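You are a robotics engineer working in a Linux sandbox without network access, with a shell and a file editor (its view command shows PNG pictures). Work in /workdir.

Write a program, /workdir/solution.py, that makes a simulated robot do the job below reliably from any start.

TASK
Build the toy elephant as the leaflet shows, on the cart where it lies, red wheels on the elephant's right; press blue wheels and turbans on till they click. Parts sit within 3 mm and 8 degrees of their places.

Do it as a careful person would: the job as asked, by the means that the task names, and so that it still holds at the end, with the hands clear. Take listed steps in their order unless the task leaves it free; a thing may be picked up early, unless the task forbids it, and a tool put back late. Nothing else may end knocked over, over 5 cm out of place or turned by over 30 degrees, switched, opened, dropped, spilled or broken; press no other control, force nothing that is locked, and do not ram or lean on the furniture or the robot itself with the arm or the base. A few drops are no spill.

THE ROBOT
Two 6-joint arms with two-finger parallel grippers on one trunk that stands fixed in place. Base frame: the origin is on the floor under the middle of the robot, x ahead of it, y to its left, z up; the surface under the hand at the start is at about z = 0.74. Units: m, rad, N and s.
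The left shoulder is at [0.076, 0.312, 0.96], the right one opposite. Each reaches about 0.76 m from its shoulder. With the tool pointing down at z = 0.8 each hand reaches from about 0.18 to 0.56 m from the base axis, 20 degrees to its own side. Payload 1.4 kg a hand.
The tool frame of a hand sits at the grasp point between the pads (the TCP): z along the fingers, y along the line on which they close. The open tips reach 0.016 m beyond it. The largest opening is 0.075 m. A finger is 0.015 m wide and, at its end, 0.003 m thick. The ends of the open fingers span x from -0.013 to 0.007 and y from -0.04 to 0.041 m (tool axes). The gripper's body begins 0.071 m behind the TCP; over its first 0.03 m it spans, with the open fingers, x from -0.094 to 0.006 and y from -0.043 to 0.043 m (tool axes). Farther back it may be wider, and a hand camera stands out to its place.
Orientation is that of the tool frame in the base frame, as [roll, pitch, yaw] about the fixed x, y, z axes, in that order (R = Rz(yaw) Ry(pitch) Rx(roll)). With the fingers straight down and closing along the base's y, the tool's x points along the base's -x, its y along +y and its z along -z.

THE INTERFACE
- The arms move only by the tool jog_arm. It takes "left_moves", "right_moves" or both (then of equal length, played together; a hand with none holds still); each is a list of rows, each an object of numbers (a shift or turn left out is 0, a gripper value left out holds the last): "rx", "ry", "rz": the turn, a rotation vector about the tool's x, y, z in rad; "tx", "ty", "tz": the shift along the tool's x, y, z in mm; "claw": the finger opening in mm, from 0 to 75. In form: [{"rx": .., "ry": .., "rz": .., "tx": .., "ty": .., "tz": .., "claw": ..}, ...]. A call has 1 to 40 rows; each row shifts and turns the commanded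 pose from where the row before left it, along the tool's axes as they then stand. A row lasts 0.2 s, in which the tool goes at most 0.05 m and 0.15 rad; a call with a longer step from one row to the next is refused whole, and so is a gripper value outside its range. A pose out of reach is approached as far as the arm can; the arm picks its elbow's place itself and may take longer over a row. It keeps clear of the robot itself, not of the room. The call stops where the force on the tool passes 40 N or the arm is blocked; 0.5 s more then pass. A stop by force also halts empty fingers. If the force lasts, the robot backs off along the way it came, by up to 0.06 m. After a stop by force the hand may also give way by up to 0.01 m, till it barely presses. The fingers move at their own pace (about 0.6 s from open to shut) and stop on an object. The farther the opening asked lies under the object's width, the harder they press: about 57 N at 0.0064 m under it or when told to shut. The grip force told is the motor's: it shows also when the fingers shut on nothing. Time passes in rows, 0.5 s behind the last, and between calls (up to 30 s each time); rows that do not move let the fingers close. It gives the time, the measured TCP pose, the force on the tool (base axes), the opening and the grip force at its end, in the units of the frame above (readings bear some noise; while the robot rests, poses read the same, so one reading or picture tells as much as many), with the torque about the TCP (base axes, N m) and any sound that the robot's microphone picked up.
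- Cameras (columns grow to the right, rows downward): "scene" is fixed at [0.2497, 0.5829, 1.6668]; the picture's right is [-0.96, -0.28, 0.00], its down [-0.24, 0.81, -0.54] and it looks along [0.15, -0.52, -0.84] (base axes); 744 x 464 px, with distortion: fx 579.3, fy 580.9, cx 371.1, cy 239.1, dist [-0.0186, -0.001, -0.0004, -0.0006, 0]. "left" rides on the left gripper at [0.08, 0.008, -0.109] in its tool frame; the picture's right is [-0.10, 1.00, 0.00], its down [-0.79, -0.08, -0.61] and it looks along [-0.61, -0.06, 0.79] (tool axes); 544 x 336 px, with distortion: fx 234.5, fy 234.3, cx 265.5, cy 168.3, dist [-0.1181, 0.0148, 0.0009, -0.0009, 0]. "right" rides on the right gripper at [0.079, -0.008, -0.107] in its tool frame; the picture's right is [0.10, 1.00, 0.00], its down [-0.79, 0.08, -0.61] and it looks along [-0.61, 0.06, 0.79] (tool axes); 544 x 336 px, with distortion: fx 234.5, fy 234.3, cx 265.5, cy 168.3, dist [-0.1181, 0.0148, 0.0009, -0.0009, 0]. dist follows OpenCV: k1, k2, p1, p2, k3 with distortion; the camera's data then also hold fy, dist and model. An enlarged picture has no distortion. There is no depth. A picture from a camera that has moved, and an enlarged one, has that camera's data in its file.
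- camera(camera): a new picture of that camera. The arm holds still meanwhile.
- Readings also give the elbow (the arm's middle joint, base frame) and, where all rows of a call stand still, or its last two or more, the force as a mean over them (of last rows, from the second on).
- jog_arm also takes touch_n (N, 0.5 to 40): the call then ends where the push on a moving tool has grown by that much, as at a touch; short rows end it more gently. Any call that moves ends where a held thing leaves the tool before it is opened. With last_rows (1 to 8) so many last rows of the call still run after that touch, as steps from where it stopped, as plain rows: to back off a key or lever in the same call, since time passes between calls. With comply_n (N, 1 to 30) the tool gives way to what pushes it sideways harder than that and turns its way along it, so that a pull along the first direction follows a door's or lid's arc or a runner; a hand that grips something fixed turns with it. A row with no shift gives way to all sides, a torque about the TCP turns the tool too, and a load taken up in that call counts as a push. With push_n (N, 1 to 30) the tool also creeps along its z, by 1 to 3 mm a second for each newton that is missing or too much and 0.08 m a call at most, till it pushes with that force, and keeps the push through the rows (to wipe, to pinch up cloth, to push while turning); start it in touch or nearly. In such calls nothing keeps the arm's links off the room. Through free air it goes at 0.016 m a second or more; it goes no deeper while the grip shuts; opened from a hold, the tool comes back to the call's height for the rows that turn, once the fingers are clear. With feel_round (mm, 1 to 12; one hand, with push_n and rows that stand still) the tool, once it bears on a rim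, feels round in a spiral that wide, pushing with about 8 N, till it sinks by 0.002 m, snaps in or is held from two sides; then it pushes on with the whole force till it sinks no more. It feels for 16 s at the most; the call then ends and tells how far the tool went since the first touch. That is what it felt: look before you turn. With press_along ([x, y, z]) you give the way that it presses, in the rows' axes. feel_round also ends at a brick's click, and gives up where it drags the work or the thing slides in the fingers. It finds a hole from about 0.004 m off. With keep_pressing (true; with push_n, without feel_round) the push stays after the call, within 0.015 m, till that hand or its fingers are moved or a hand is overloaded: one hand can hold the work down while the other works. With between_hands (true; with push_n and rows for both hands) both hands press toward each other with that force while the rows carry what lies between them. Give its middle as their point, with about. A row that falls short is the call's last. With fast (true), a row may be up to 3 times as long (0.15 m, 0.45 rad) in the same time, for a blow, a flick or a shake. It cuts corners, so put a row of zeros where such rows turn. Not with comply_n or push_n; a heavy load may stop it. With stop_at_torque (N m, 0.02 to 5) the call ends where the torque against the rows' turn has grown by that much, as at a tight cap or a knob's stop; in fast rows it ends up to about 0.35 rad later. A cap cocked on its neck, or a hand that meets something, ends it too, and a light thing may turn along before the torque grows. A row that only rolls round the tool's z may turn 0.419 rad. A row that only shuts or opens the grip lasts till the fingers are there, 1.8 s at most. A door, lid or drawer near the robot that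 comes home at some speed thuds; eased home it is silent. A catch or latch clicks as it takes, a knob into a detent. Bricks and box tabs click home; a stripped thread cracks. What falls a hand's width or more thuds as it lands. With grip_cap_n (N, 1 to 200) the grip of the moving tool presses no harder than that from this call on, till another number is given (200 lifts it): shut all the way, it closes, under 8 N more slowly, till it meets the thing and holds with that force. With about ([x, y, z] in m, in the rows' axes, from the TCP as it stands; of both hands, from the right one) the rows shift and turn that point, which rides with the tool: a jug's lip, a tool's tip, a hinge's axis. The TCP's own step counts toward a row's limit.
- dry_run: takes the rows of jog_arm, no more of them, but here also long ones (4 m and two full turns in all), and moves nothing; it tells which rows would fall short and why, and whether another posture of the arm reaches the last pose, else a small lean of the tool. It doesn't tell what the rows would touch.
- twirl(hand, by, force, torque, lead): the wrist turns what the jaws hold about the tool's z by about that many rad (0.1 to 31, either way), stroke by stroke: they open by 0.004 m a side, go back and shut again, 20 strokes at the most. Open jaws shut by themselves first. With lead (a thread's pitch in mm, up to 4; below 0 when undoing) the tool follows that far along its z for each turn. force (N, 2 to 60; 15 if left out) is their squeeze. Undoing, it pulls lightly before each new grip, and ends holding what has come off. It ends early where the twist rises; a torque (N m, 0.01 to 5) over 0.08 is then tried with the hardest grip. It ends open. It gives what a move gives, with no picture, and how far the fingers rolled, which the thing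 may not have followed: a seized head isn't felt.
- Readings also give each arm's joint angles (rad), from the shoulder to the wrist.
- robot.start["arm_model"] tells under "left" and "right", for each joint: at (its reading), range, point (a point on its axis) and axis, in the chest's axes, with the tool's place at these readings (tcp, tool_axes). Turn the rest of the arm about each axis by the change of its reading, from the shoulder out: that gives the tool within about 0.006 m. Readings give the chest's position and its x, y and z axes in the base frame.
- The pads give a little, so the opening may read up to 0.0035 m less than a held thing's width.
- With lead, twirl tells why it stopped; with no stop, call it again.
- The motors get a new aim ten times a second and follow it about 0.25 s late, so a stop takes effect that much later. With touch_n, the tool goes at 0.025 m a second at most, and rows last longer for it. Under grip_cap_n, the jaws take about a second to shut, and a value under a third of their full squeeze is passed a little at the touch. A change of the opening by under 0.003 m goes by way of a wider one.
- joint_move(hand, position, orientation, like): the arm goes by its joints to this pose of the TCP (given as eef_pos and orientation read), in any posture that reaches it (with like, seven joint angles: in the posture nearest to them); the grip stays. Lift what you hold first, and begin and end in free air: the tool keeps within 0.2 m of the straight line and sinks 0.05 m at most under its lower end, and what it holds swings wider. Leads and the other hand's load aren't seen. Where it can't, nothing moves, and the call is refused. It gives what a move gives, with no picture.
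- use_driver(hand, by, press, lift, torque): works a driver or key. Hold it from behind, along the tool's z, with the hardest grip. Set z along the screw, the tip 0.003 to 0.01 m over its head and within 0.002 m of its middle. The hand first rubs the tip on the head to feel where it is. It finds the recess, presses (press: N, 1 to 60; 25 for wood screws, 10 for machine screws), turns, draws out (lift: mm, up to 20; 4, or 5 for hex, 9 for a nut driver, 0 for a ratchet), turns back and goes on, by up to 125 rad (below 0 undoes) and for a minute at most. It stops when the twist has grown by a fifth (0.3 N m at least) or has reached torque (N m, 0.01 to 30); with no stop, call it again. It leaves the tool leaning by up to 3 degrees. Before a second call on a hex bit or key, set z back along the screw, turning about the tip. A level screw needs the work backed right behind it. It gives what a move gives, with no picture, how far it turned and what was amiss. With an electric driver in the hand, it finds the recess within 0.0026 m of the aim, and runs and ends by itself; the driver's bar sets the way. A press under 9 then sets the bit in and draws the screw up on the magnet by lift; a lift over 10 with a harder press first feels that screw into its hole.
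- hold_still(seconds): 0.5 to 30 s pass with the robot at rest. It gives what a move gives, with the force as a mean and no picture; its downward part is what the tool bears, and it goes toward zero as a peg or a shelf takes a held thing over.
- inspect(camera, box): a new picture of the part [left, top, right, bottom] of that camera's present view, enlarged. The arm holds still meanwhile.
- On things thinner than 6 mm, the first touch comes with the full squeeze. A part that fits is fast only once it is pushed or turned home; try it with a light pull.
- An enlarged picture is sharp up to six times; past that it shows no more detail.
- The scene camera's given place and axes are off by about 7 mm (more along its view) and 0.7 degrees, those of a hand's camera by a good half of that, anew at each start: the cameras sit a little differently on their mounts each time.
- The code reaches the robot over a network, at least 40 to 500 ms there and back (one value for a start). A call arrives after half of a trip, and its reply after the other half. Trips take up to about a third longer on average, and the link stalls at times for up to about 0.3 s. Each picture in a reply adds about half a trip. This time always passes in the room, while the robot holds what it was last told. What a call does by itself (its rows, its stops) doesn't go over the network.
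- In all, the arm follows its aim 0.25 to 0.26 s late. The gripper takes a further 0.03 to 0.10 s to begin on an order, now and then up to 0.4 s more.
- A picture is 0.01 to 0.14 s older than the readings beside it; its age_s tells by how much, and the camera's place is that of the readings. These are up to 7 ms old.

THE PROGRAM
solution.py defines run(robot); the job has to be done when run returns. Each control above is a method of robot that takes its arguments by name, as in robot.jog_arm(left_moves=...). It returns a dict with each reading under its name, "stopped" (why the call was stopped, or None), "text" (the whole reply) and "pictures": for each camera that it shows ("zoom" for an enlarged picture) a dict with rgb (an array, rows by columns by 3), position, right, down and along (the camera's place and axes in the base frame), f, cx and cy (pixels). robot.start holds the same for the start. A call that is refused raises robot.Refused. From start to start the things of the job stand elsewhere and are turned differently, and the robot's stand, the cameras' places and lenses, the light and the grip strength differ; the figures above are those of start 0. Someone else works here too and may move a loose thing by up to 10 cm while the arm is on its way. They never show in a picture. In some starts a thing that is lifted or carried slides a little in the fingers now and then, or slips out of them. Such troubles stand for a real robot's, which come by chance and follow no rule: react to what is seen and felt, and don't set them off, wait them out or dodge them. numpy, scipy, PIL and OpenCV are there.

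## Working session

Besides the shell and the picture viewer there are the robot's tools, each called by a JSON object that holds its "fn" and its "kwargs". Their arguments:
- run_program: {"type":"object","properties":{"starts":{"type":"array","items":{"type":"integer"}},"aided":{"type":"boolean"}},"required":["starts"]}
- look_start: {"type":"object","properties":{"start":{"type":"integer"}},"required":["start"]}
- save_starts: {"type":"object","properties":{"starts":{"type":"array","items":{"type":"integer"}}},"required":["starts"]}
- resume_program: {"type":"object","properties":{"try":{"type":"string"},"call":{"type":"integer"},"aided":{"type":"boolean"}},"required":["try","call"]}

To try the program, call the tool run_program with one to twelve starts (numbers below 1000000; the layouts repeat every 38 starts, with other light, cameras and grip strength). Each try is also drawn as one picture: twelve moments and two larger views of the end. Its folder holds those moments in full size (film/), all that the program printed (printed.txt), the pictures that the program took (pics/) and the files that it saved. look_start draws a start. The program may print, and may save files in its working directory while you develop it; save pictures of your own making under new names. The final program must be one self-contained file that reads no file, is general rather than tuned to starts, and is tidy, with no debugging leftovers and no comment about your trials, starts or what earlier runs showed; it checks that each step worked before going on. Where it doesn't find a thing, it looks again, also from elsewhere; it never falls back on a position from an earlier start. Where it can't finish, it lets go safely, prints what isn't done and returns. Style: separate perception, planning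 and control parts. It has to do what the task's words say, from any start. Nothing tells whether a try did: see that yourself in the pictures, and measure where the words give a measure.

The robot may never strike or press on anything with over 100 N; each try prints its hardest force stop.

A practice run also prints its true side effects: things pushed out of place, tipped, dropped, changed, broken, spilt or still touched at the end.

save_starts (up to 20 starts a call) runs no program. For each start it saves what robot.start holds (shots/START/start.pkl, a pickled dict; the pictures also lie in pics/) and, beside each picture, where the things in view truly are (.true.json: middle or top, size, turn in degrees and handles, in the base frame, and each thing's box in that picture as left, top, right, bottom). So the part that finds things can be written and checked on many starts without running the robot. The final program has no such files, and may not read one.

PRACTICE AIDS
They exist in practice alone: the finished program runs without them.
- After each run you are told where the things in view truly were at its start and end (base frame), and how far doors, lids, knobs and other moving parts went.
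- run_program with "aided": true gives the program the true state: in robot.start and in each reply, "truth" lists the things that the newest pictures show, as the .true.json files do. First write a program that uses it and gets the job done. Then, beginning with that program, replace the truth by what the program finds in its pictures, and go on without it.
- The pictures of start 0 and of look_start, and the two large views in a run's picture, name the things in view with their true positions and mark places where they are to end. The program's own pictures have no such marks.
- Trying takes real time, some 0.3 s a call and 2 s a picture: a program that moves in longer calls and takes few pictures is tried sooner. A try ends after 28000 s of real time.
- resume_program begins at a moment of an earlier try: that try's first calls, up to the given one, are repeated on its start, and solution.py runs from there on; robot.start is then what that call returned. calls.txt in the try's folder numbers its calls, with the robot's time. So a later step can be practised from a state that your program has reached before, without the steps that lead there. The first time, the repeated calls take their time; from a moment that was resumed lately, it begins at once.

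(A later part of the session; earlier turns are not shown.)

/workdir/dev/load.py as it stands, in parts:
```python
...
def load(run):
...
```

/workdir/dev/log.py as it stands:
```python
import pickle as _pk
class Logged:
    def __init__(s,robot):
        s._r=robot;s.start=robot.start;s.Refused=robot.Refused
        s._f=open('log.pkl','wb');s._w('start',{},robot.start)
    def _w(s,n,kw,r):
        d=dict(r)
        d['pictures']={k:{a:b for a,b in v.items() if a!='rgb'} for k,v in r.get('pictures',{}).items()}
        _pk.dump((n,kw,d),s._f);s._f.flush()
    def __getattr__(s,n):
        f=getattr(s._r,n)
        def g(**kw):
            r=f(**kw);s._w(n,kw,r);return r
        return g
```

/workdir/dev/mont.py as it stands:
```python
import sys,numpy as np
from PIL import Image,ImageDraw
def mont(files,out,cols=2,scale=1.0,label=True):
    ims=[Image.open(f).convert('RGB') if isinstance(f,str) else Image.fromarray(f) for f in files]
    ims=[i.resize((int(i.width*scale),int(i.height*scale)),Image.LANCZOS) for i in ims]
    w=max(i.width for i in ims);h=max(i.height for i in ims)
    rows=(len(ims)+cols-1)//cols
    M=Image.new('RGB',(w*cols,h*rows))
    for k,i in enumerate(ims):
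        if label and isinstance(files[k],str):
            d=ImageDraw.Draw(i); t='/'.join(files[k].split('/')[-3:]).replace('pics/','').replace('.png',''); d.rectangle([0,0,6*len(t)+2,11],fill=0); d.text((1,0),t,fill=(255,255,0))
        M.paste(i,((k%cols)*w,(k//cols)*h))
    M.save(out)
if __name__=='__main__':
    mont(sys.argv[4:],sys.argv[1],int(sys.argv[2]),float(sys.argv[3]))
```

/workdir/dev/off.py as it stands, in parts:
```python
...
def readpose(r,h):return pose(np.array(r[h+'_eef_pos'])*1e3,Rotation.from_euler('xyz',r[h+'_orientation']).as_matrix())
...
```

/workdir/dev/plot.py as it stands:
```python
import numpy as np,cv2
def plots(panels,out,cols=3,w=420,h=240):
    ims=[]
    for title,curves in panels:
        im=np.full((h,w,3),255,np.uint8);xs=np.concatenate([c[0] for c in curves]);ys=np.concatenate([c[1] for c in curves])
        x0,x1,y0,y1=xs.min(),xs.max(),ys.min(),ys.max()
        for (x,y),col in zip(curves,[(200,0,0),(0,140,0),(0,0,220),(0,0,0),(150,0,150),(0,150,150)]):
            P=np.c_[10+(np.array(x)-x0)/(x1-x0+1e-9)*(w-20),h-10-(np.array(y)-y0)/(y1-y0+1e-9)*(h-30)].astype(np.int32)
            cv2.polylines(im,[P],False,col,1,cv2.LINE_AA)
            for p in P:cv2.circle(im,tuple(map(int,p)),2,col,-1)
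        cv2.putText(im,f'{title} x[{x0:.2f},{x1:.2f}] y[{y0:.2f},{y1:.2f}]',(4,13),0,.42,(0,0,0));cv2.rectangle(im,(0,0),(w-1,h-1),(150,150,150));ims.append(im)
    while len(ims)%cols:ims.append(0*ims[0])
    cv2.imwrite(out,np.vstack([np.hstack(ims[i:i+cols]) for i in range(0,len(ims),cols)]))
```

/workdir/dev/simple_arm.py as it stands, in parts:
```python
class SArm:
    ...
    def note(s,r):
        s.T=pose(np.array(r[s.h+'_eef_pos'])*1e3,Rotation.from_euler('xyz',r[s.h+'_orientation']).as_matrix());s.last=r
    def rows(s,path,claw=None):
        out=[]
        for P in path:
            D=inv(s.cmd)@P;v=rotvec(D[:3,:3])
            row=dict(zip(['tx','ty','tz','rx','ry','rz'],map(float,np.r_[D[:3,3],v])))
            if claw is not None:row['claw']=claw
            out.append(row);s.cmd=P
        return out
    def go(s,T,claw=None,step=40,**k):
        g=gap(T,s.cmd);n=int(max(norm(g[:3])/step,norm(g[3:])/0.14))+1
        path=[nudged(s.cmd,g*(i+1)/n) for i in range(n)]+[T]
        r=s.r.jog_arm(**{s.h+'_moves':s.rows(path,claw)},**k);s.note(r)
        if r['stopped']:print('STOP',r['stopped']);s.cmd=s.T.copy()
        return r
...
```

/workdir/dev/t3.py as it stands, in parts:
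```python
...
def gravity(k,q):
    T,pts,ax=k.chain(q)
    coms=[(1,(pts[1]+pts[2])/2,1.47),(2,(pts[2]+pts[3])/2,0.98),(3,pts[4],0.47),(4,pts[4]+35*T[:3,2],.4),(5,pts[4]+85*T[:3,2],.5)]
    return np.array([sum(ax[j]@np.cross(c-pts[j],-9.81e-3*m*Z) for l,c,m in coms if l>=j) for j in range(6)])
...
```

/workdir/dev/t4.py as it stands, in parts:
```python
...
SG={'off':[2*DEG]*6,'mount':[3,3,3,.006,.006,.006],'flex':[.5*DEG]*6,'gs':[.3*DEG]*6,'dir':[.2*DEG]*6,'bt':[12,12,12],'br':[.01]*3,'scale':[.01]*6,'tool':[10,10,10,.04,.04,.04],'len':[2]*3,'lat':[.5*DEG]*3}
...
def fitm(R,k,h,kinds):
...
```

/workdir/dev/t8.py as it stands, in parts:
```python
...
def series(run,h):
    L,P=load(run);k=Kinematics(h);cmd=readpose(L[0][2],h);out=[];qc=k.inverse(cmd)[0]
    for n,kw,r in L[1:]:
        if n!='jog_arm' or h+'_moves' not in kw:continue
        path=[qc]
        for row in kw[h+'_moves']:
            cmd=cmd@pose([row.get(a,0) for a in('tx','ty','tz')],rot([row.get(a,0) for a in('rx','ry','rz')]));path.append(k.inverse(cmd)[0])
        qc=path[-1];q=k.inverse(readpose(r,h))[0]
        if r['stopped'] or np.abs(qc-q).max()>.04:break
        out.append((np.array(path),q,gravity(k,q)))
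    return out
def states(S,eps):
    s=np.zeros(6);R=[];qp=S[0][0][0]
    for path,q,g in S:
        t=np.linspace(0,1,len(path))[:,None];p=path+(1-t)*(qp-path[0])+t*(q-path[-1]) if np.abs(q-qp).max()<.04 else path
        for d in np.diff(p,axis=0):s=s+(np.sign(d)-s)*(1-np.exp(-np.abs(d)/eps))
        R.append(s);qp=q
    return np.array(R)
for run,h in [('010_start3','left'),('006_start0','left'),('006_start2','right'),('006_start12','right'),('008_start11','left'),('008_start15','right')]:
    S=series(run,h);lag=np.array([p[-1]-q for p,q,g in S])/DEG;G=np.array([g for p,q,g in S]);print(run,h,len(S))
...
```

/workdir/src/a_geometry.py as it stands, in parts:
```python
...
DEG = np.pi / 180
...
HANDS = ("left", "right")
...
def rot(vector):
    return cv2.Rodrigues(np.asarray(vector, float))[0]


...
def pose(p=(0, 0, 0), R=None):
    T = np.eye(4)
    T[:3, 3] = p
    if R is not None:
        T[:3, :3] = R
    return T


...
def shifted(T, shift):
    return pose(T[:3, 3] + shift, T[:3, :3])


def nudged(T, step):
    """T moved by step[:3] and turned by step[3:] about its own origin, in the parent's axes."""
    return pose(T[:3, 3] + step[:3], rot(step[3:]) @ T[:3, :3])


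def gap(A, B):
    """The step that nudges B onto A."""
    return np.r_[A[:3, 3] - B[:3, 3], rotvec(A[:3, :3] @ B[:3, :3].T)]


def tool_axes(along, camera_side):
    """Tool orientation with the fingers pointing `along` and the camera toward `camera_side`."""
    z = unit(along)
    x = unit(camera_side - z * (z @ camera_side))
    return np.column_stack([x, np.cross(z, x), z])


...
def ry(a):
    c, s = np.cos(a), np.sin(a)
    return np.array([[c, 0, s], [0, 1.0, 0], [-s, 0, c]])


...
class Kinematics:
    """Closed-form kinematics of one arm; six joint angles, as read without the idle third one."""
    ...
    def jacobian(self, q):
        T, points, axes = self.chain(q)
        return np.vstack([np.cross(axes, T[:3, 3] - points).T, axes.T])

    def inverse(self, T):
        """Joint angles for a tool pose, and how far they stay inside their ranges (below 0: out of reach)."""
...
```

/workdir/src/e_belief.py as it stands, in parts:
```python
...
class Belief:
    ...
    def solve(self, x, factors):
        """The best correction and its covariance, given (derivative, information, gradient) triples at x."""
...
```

View /workdir/tmp/a.png

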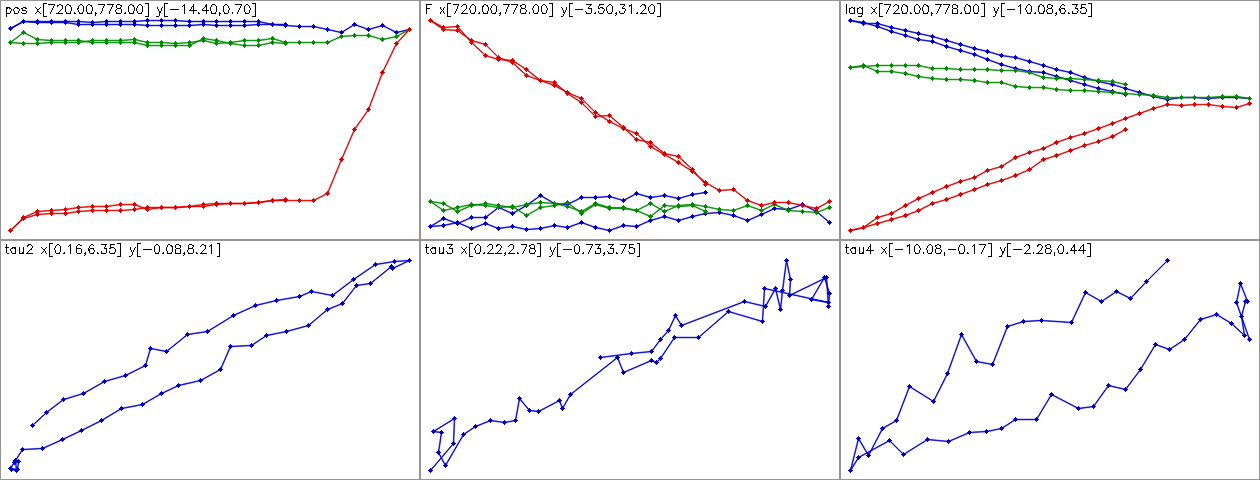

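```bash
cd /workdir/dev && cat > /tmp/exp.py <<'EOF'
def run(robot):
    robot=Logged(robot)
    a=SArm(robot,'left');k=a.k
    T0=pose([480,330,900],ry(-.4)@tool_axes(-Z,-X));a.go(T0,claw=0)
    out=[]
    def st(T,n=1,z=0,**kw):
        g=gap(T,a.cmd)
        r=robot.jog_arm(left_moves=a.rows([nudged(a.cmd,g*(i+1)/n) for i in range(n)])+[{}]*z,**kw);a.note(r);out.append((T,a.T,r['left_contact_force'],r['left_torque'],r['t']))
    T=T0;d=np.array([1,1,-1.])
    for step,n,z in ((.02,1,0),(.5,1,0),(.5,1,4),(.5,5,0),(-.5,5,4),(-2,8,0),(-.15,1,0)):
        for i in range(16):T=shifted(T,d*step);st(T,n,z)
    for i in range(8):
        r=robot.hold_still(seconds=1);a.note(r);out.append((T,a.T,r['left_contact_force'],r['left_torque'],r['t']))
    import pickle;pickle.dump(out,open('out.pkl','wb'))
EOF
cat ../src/a_geometry.py log.py simple_arm.py /tmp/exp.py > ../solution.py
cat > t7.py <<'EOF'
from off import *
from plot import plots
o=pickle.load(open(sorted(glob.glob('../runs/*/out.pkl'))[-1],'rb'));k=Kinematics('left')
C=np.array([k.inverse(x[0])[0] for x in o])/DEG;Q=np.array([k.inverse(x[1])[0] for x in o])/DEG;t=np.arange(len(o))
E=np.array([gap(x[1],x[0]) for x in o]);F=np.array([x[2] for x in o])
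plots([('read-cmd xyz',[(t,E[:,i]) for i in range(3)]),('J123',[(t,(Q-C)[:,i]) for i in range(3)]),('J456',[(t,(Q-C)[:,i]) for i in range(3,6)]),('F',[(t,F[:,i]) for i in range(3)])],'../tmp/a.png',1,1220,220)
EOF
```

```text
(no output)
```

{"fn": "run_program", "kwargs": {"starts": [3], "aided": true}}

```text
start 3: the program ran to its end; ended at 212 s after 121 calls; force stops 0; side effects: none; picture: runs/012_start3/film.png
truly, at the start (base frame, m): red wheel with axle middle [0.318, 0.28, 0.768], turned -69.0 degrees; red wheel with axle middle [0.398, 0.28, 0.768], turned -69.0 degrees; wooden elephant middle [0.579, 0.307, 0.791], turned 36.0 degrees; elephant ears middle [0.533, -0.107, 0.77], turned -90.0 degrees; red saddle middle [0.321, 0.153, 0.76], turned 172.0 degrees; yellow seat middle [0.238, 0.128, 0.751], turned -126.0 degrees; toy parasol middle [0.263, -0.341, 0.776], turned 24.0 degrees; blue rider middle [0.339, -0.239, 0.764], turned -98.0 degrees; green guard middle [0.598, -0.015, 0.762], turned -172.0 degrees; blue rider middle [0.261, -0.059, 0.764], turned 69.0 degrees; green guard middle [0.446, -0.234, 0.762], turned 52.0 degrees; blue wheel middle [0.318, -0.07, 0.768], turned 180.0 degrees; blue wheel middle [0.398, -0.07, 0.768], turned 180.0 degrees; orange turban middle [0.275, -0.206, 0.748], turned 147.0 degrees; orange turban middle [0.471, -0.282, 0.748], turned -34.0 degrees; pine toy cart middle [0.433, 0.08, 0.776], turned 180.0 degrees
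truly, at the end (base frame, m): red wheel with axle middle [0.318, 0.28, 0.768], turned -69.0 degrees; red wheel with axle middle [0.398, 0.28, 0.768], turned -69.0 degrees; wooden elephant middle [0.579, 0.307, 0.791], turned 36.0 degrees; elephant ears middle [0.533, -0.107, 0.77], turned -90.0 degrees; red saddle middle [0.321, 0.153, 0.76], turned 172.0 degrees; yellow seat middle [0.238, 0.128, 0.751], turned -126.0 degrees; toy parasol middle [0.263, -0.341, 0.776], turned 24.0 degrees; blue rider middle [0.339, -0.239, 0.764], turned -98.0 degrees; green guard middle [0.598, -0.015, 0.762], turned -172.0 degrees; blue rider middle [0.261, -0.059, 0.764], turned 69.0 degrees; green guard middle [0.446, -0.234, 0.762], turned 52.0 degrees; blue wheel middle [0.318, -0.07, 0.768], turned 180.0 degrees; blue wheel middle [0.398, -0.07, 0.768], turned 180.0 degrees; orange turban middle [0.275, -0.206, 0.748], turned 147.0 degrees; orange turban middle [0.471, -0.282, 0.748], turned -34.0 degrees; pine toy cart middle [0.433, 0.08, 0.776], turned 180.0 degrees
```

```bash
cd /workdir/dev && python t7.py
```

```text
(no output)
```

View /workdir/tmp/a.png

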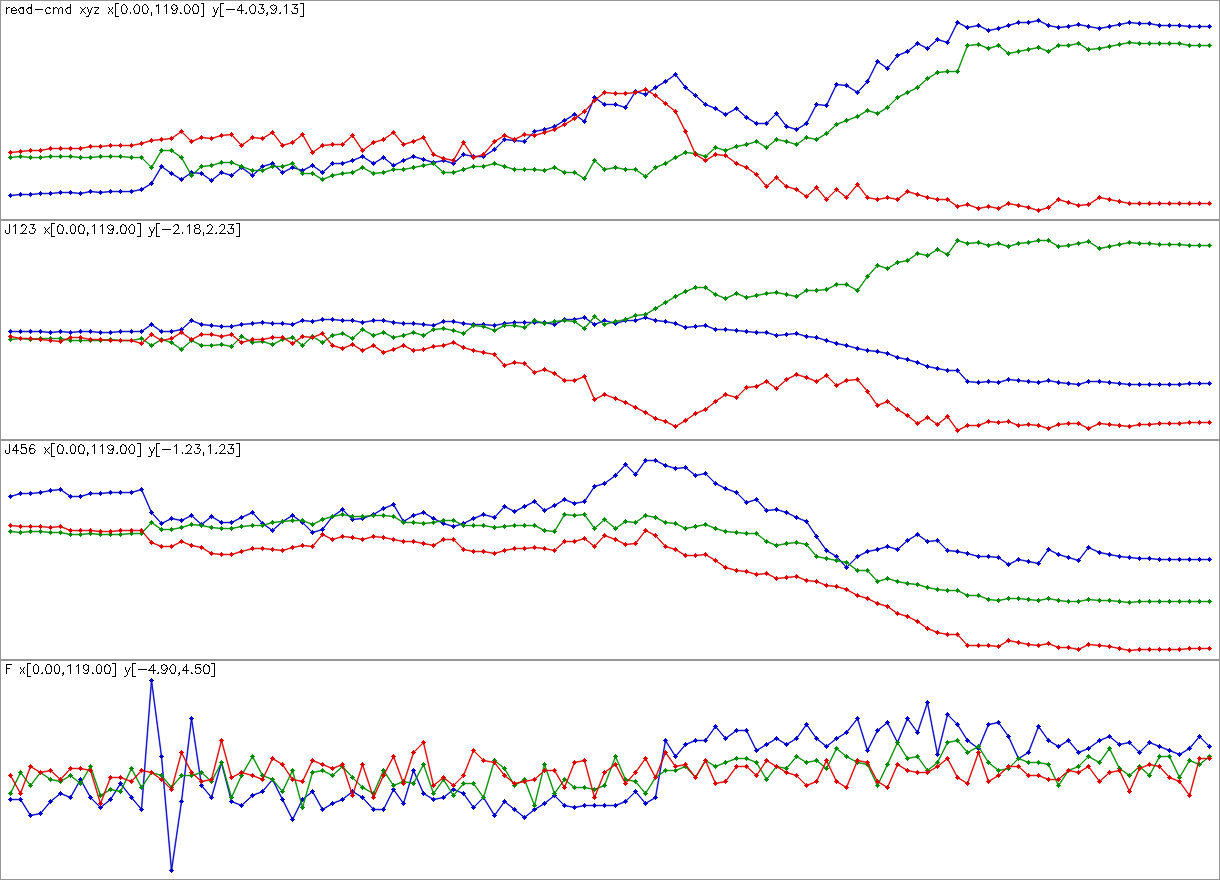

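```bash
cd /workdir/dev && python - <<'EOF'
s=open('t8.py').read()
s=s.replace("pose([row.get(a,0) for a in('tx','ty','tz')],rot([row.get(a,0) for a in('rx','ry','rz')]))","pose([round(row.get(a,0),NT) for a in('tx','ty','tz')],rot([round(row.get(a,0),NR) for a in('rx','ry','rz')]))")
a=s.index('for run,h in')
s=s[:a]+'''
for NT,NR in((9,9),(1,9),(1,4),(1,3)):
  print(NT,NR)
  for run,h in [('012_start3','left'),('010_start3','left'),('006_start0','left'),('006_start2','right'),('006_start12','right'),('008_start15','right')]:
    S=series(run,h);lag=np.array([p[-1]-q for p,q,g in S])/DEG;G=np.array([g for p,q,g in S]);R=[]
    for j in range(6):
        best=None
        for eps in (.03,.06,.1,.15,.2,.3,.5,1):
            s=states(S,eps*DEG)[:,j];A=np.c_[np.ones(len(s)),s]
            c=np.linalg.solve(A.T@A+np.eye(2)*.05,A.T@lag[:,j]);e=np.std(A@c-lag[:,j])
            if best is None or e<best[0]:best=(e,eps,*c)
        R.append(best)
    R=np.array(R);print('  ',run,len(S),R[:,0],*(R.T[1:] if NR==3 else ()))
'''
open('t8.py','w').write(s)
EOF
python t8.py
```

```text
9 9
   012_start3 113 [0.2  0.33 0.6  0.29 0.17 0.14]
   010_start3 139 [0.12 0.19 0.15 0.14 0.22 0.18]
   006_start0 44 [0.26 0.32 0.29 0.3  0.13 0.28]
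   006_start2 44 [0.17 0.31 0.55 0.47 0.2  0.22]
   006_start12 44 [0.22 0.32 0.52 0.38 0.14 0.29]
   008_start15 12 [0.12 0.22 0.33 0.26 0.22 0.2 ]
1 9
   012_start3 113 [0.08 0.13 0.14 0.15 0.12 0.12]
   010_start3 139 [0.12 0.19 0.16 0.15 0.22 0.18]
   006_start0 44 [0.26 0.29 0.29 0.31 0.13 0.29]
   006_start2 44 [0.16 0.28 0.51 0.44 0.2  0.22]
   006_start12 44 [0.22 0.32 0.52 0.37 0.14 0.29]
   008_start15 41 [0.17 0.27 0.46 0.33 0.21 0.15]
1 4
   012_start3 113 [0.08 0.13 0.14 0.15 0.12 0.12]
   010_start3 139 [0.12 0.19 0.16 0.15 0.22 0.18]
   006_start0 44 [0.27 0.29 0.3  0.32 0.12 0.28]
   006_start2 44 [0.16 0.3  0.51 0.43 0.2  0.23]
   006_start12 44 [0.21 0.32 0.52 0.37 0.14 0.27]
   008_start15 41 [0.15 0.26 0.44 0.32 0.21 0.15]
1 3
   012_start3 113 [0.08 0.13 0.14 0.15 0.12 0.12] [0.5 0.5 0.5 1.  1.  0.3] [-0.09 -0.3   0.35 -0.37 -0.2   0.08] [0.16 0.41 0.28 0.38 0.43 0.25]
   010_start3 139 [0.14 0.19 0.16 0.15 0.24 0.17] [1.  0.2 0.5 0.5 1.  0.3] [-0.01 -0.24  0.25 -0.21 -0.01  0.06] [0.2  0.27 0.19 0.2  0.57 0.21]
   006_start0 35 [0.27 0.31 0.41 0.5  0.28 0.46] [1.   1.   0.03 0.5  0.5  1.  ] [ 0.04 -0.1   0.17 -0.39  0.18 -0.01] [0.19 0.24 0.22 0.26 0.31 0.28]
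   006_start2 35 [0.25 0.36 0.61 0.52 0.3  0.37] [0.03 1.   1.   1.   0.3  1.  ] [-0.17 -0.28  0.68 -0.53 -0.33  0.13] [0.13 0.35 0.24 0.18 0.23 0.3 ]
   006_start12 15 [0.24 0.5  0.65 0.49 0.23 0.21] [1.   0.03 0.03 1.   1.   1.  ] [ 0.15  0.33 -0.42  0.33  0.15  0.28] [-0.04  0.49  0.39  0.04  0.22  0.19]
   008_start15 12 [0.11 0.23 0.31 0.49 0.32 0.18] [1.   1.   1.   0.03 0.03 0.03] [-0.16  0.15 -0.43  0.53 -0.29 -0.32] [0.13 0.31 0.28 0.23 0.12 0.26]
```

```bash
cd /workdir/dev && cat > t9.py <<'EOF'
from t3 import *
from plot import plots
P=[]
for run,h in [('006_start2','right'),('006_start12','right'),('008_start15','right'),('012_start3','left')]:
    L,_=load(run);k=Kinematics(h);cmd=readpose(L[0][2],h);E=[];G=[]
    for n,kw,r in L[1:]:
        if n!='jog_arm' or h+'_moves' not in kw:continue
        for row in kw[h+'_moves']:cmd=cmd@pose([round(row.get(a,0),1) for a in('tx','ty','tz')],rot([round(row.get(a,0),9) for a in('rx','ry','rz')]))
        E.append(gap(readpose(r,h),cmd));q=k.inverse(readpose(r,h))[0]
        G.append(np.r_[(k.inverse(cmd)[0]-q)/DEG,-k.jacobian(q).T@np.r_[np.array(r[h+'_contact_force'])/1e3,r[h+'_torque']]/np.array([80,80,80,10,10,10])/DEG])
    E=np.array(E);G=np.array(G);t=np.arange(len(E))
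    P+=[(run,[(t,E[:,i]) for i in range(3)]),('rot',[(t,E[:,i]/DEG) for i in range(3,6)]),('J3 lag, tau/k',[(t,G[:,2]),(t,G[:,8])])]
plots(P,'../tmp/a.png',3,420,200)
EOF
python t9.py
```

```text
(no output)
```

View /workdir/tmp/a.png

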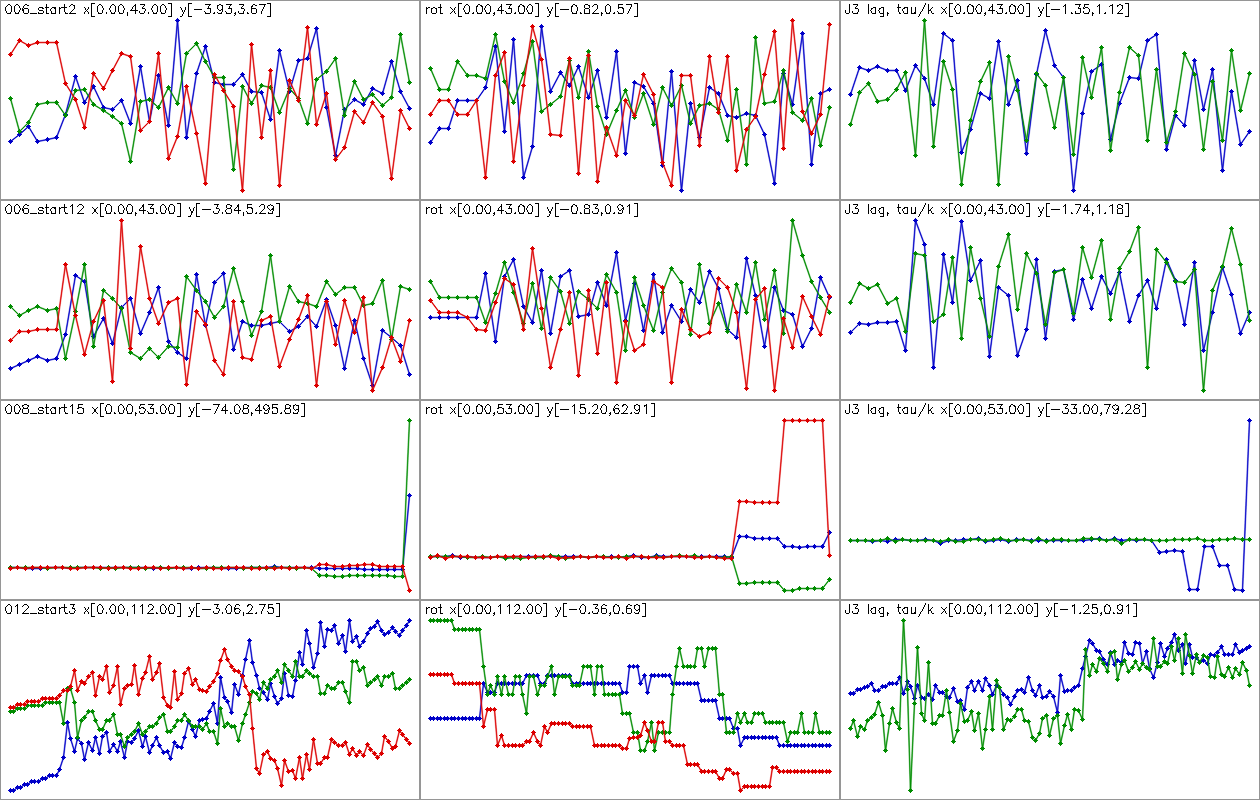

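```bash
cd /workdir
cd dev && cat > t10.py <<'EOF'
from t4 import *
def prep2(f,h):
    D=pickle.load(open(f,'rb'));L,_=load(f.split('ba_')[1][:-4]);k=Kinematics(h);cmd=readpose(L[0][2],h);qc=k.inverse(cmd)[0];d=np.zeros(6);dd={}
    for n,kw,r in L[1:]:
        if n!='jog_arm':continue
        for row in kw.get(h+'_moves',[]):
            cmd=cmd@pose([round(row.get(a,0),1) for a in('tx','ty','tz')],rot([row.get(a,0) for a in('rx','ry','rz')]));q=k.inverse(cmd)[0];d=np.clip(d+(q-qc)/EPS,-1,1);qc=q
        if np.abs(k.inverse(readpose(r,h))[0]-qc).max()>.05:break
        dd[r['t']]=d
    R=[]
    for s in D['st']:
        if s['h']!=h or s['read']['t'] not in dd:continue
        T=readpose(s['read'],h);q=k.inverse(T)[0]
        R.append(dict(T=T,q=q,g=gravity(k,q),d=dd[s['read']['t']],true=s['T']@D['M'][h],W=np.diag([2.5]*3+[1/.002]*3)))
    return R[1:],k
EPS=.008
D={(f[10:-4],h):prep2(f,h) for f in sorted(glob.glob('../tmp/ba_00[68]*.pkl')) for h in HANDS}
SG['mount']=[.7,.7,1,.004,.004,.004]
b=['off','mount','flex','bt','dir']
for kinds in [b,b+['br'],b+['gs'],b+['scale'],b+['len'],b+['br','gs'],b+['br','gs','scale','len']]:
    E=[];Ps=[]
    for (s,h),(R,k) in D.items():
        if len(R)<20:continue
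        p,e,x2=fitm(R,k,h,kinds);E.append(e);Ps.append(p)
    print(kinds,1.48*np.median(np.abs(np.vstack(E)),0)*[1,1,1,57.3,57.3,57.3],np.sqrt((np.vstack(E)**2).mean(0))*[1,1,1,57.3,57.3,57.3],len(E))
    if len(kinds)>6:
        for n in kinds:
            v=np.array([p[n] for p in Ps])/(1 if n in('bt','len','mount') else DEG);print('    ',n,v.mean(0),v.std(0))
EOF
time python t10.py
```

```text
['off', 'mount', 'flex', 'bt', 'dir'] [0.43 0.45 0.65 0.22 0.14 0.08] [0.44 0.49 0.77 0.27 0.18 0.09] 11
['off', 'mount', 'flex', 'bt', 'dir', 'br'] [0.38 0.39 0.33 0.08 0.09 0.07] [0.38 0.42 0.39 0.1  0.11 0.08] 11
['off', 'mount', 'flex', 'bt', 'dir', 'gs'] [0.41 0.42 0.64 0.22 0.14 0.08] [0.43 0.48 0.77 0.27 0.18 0.09] 11
['off', 'mount', 'flex', 'bt', 'dir', 'scale'] [0.39 0.43 0.61 0.22 0.13 0.08] [0.43 0.48 0.74 0.26 0.19 0.09] 11
['off', 'mount', 'flex', 'bt', 'dir', 'len'] [0.41 0.41 0.63 0.21 0.14 0.08] [0.41 0.48 0.77 0.27 0.18 0.09] 11
['off', 'mount', 'flex', 'bt', 'dir', 'br', 'gs'] [0.36 0.37 0.32 0.08 0.09 0.07] [0.37 0.41 0.39 0.09 0.11 0.07] 11
     off [ 0.    0.29 -0.1   0.07  0.1  -0.18] [0.36 0.27 0.45 1.89 1.19 2.23]
     mount [ 0.38  0.01 -0.98  0.   -0.   -0.  ] [0.27 0.2  0.24 0.   0.   0.  ]
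     flex [-0.    0.04  0.03  0.3   0.46  0.  ] [0.   0.01 0.09 0.11 0.24 0.  ]
     bt [ 0.03  0.16 -0.94] [7.38 1.67 1.61]
     dir [-0.11 -0.02  0.01 -0.02 -0.03 -0.04] [0.02 0.01 0.02 0.01 0.01 0.01]
     br [ 0.04 -0.86 -0.  ] [0.15 0.22 0.03]
     gs [-0.    0.01 -0.    0.08  0.1   0.  ] [0.   0.01 0.01 0.03 0.04 0.  ]
['off', 'mount', 'flex', 'bt', 'dir', 'br', 'gs', 'scale', 'len'] [0.33 0.32 0.29 0.07 0.08 0.06] [0.34 0.39 0.36 0.09 0.1  0.07] 11
     off [-0.01  0.16 -0.24  0.26  0.1  -0.17] [0.36 0.41 0.39 1.98 1.19 2.23]
     mount [ 0.4   0.01 -0.66  0.   -0.   -0.  ] [0.26 0.19 0.3  0.   0.   0.  ]
     flex [-0.    0.05  0.05  0.21  0.14  0.  ] [0.   0.04 0.07 0.24 0.09 0.  ]
     bt [ 0.1   0.16 -2.37] [7.46 1.74 3.09]
     dir [-0.12 -0.03 -0.   -0.02 -0.03 -0.03] [0.02 0.01 0.02 0.01 0.02 0.02]
     br [ 0.04 -0.88 -0.  ] [0.15 0.22 0.03]
     gs [-0.    0.   -0.01  0.08  0.08 -0.  ] [0.   0.01 0.01 0.03 0.05 0.  ]
     scale [ 0.06  0.05  0.04 -0.04 -0.26 -0.01] [0.06 0.22 0.17 0.22 0.11 0.02]
     len [ 0.25  0.25 -0.66] [0.75 0.37 1.36]
real	1m31.722s
user	1m31.601s
sys	0m0.048s
```

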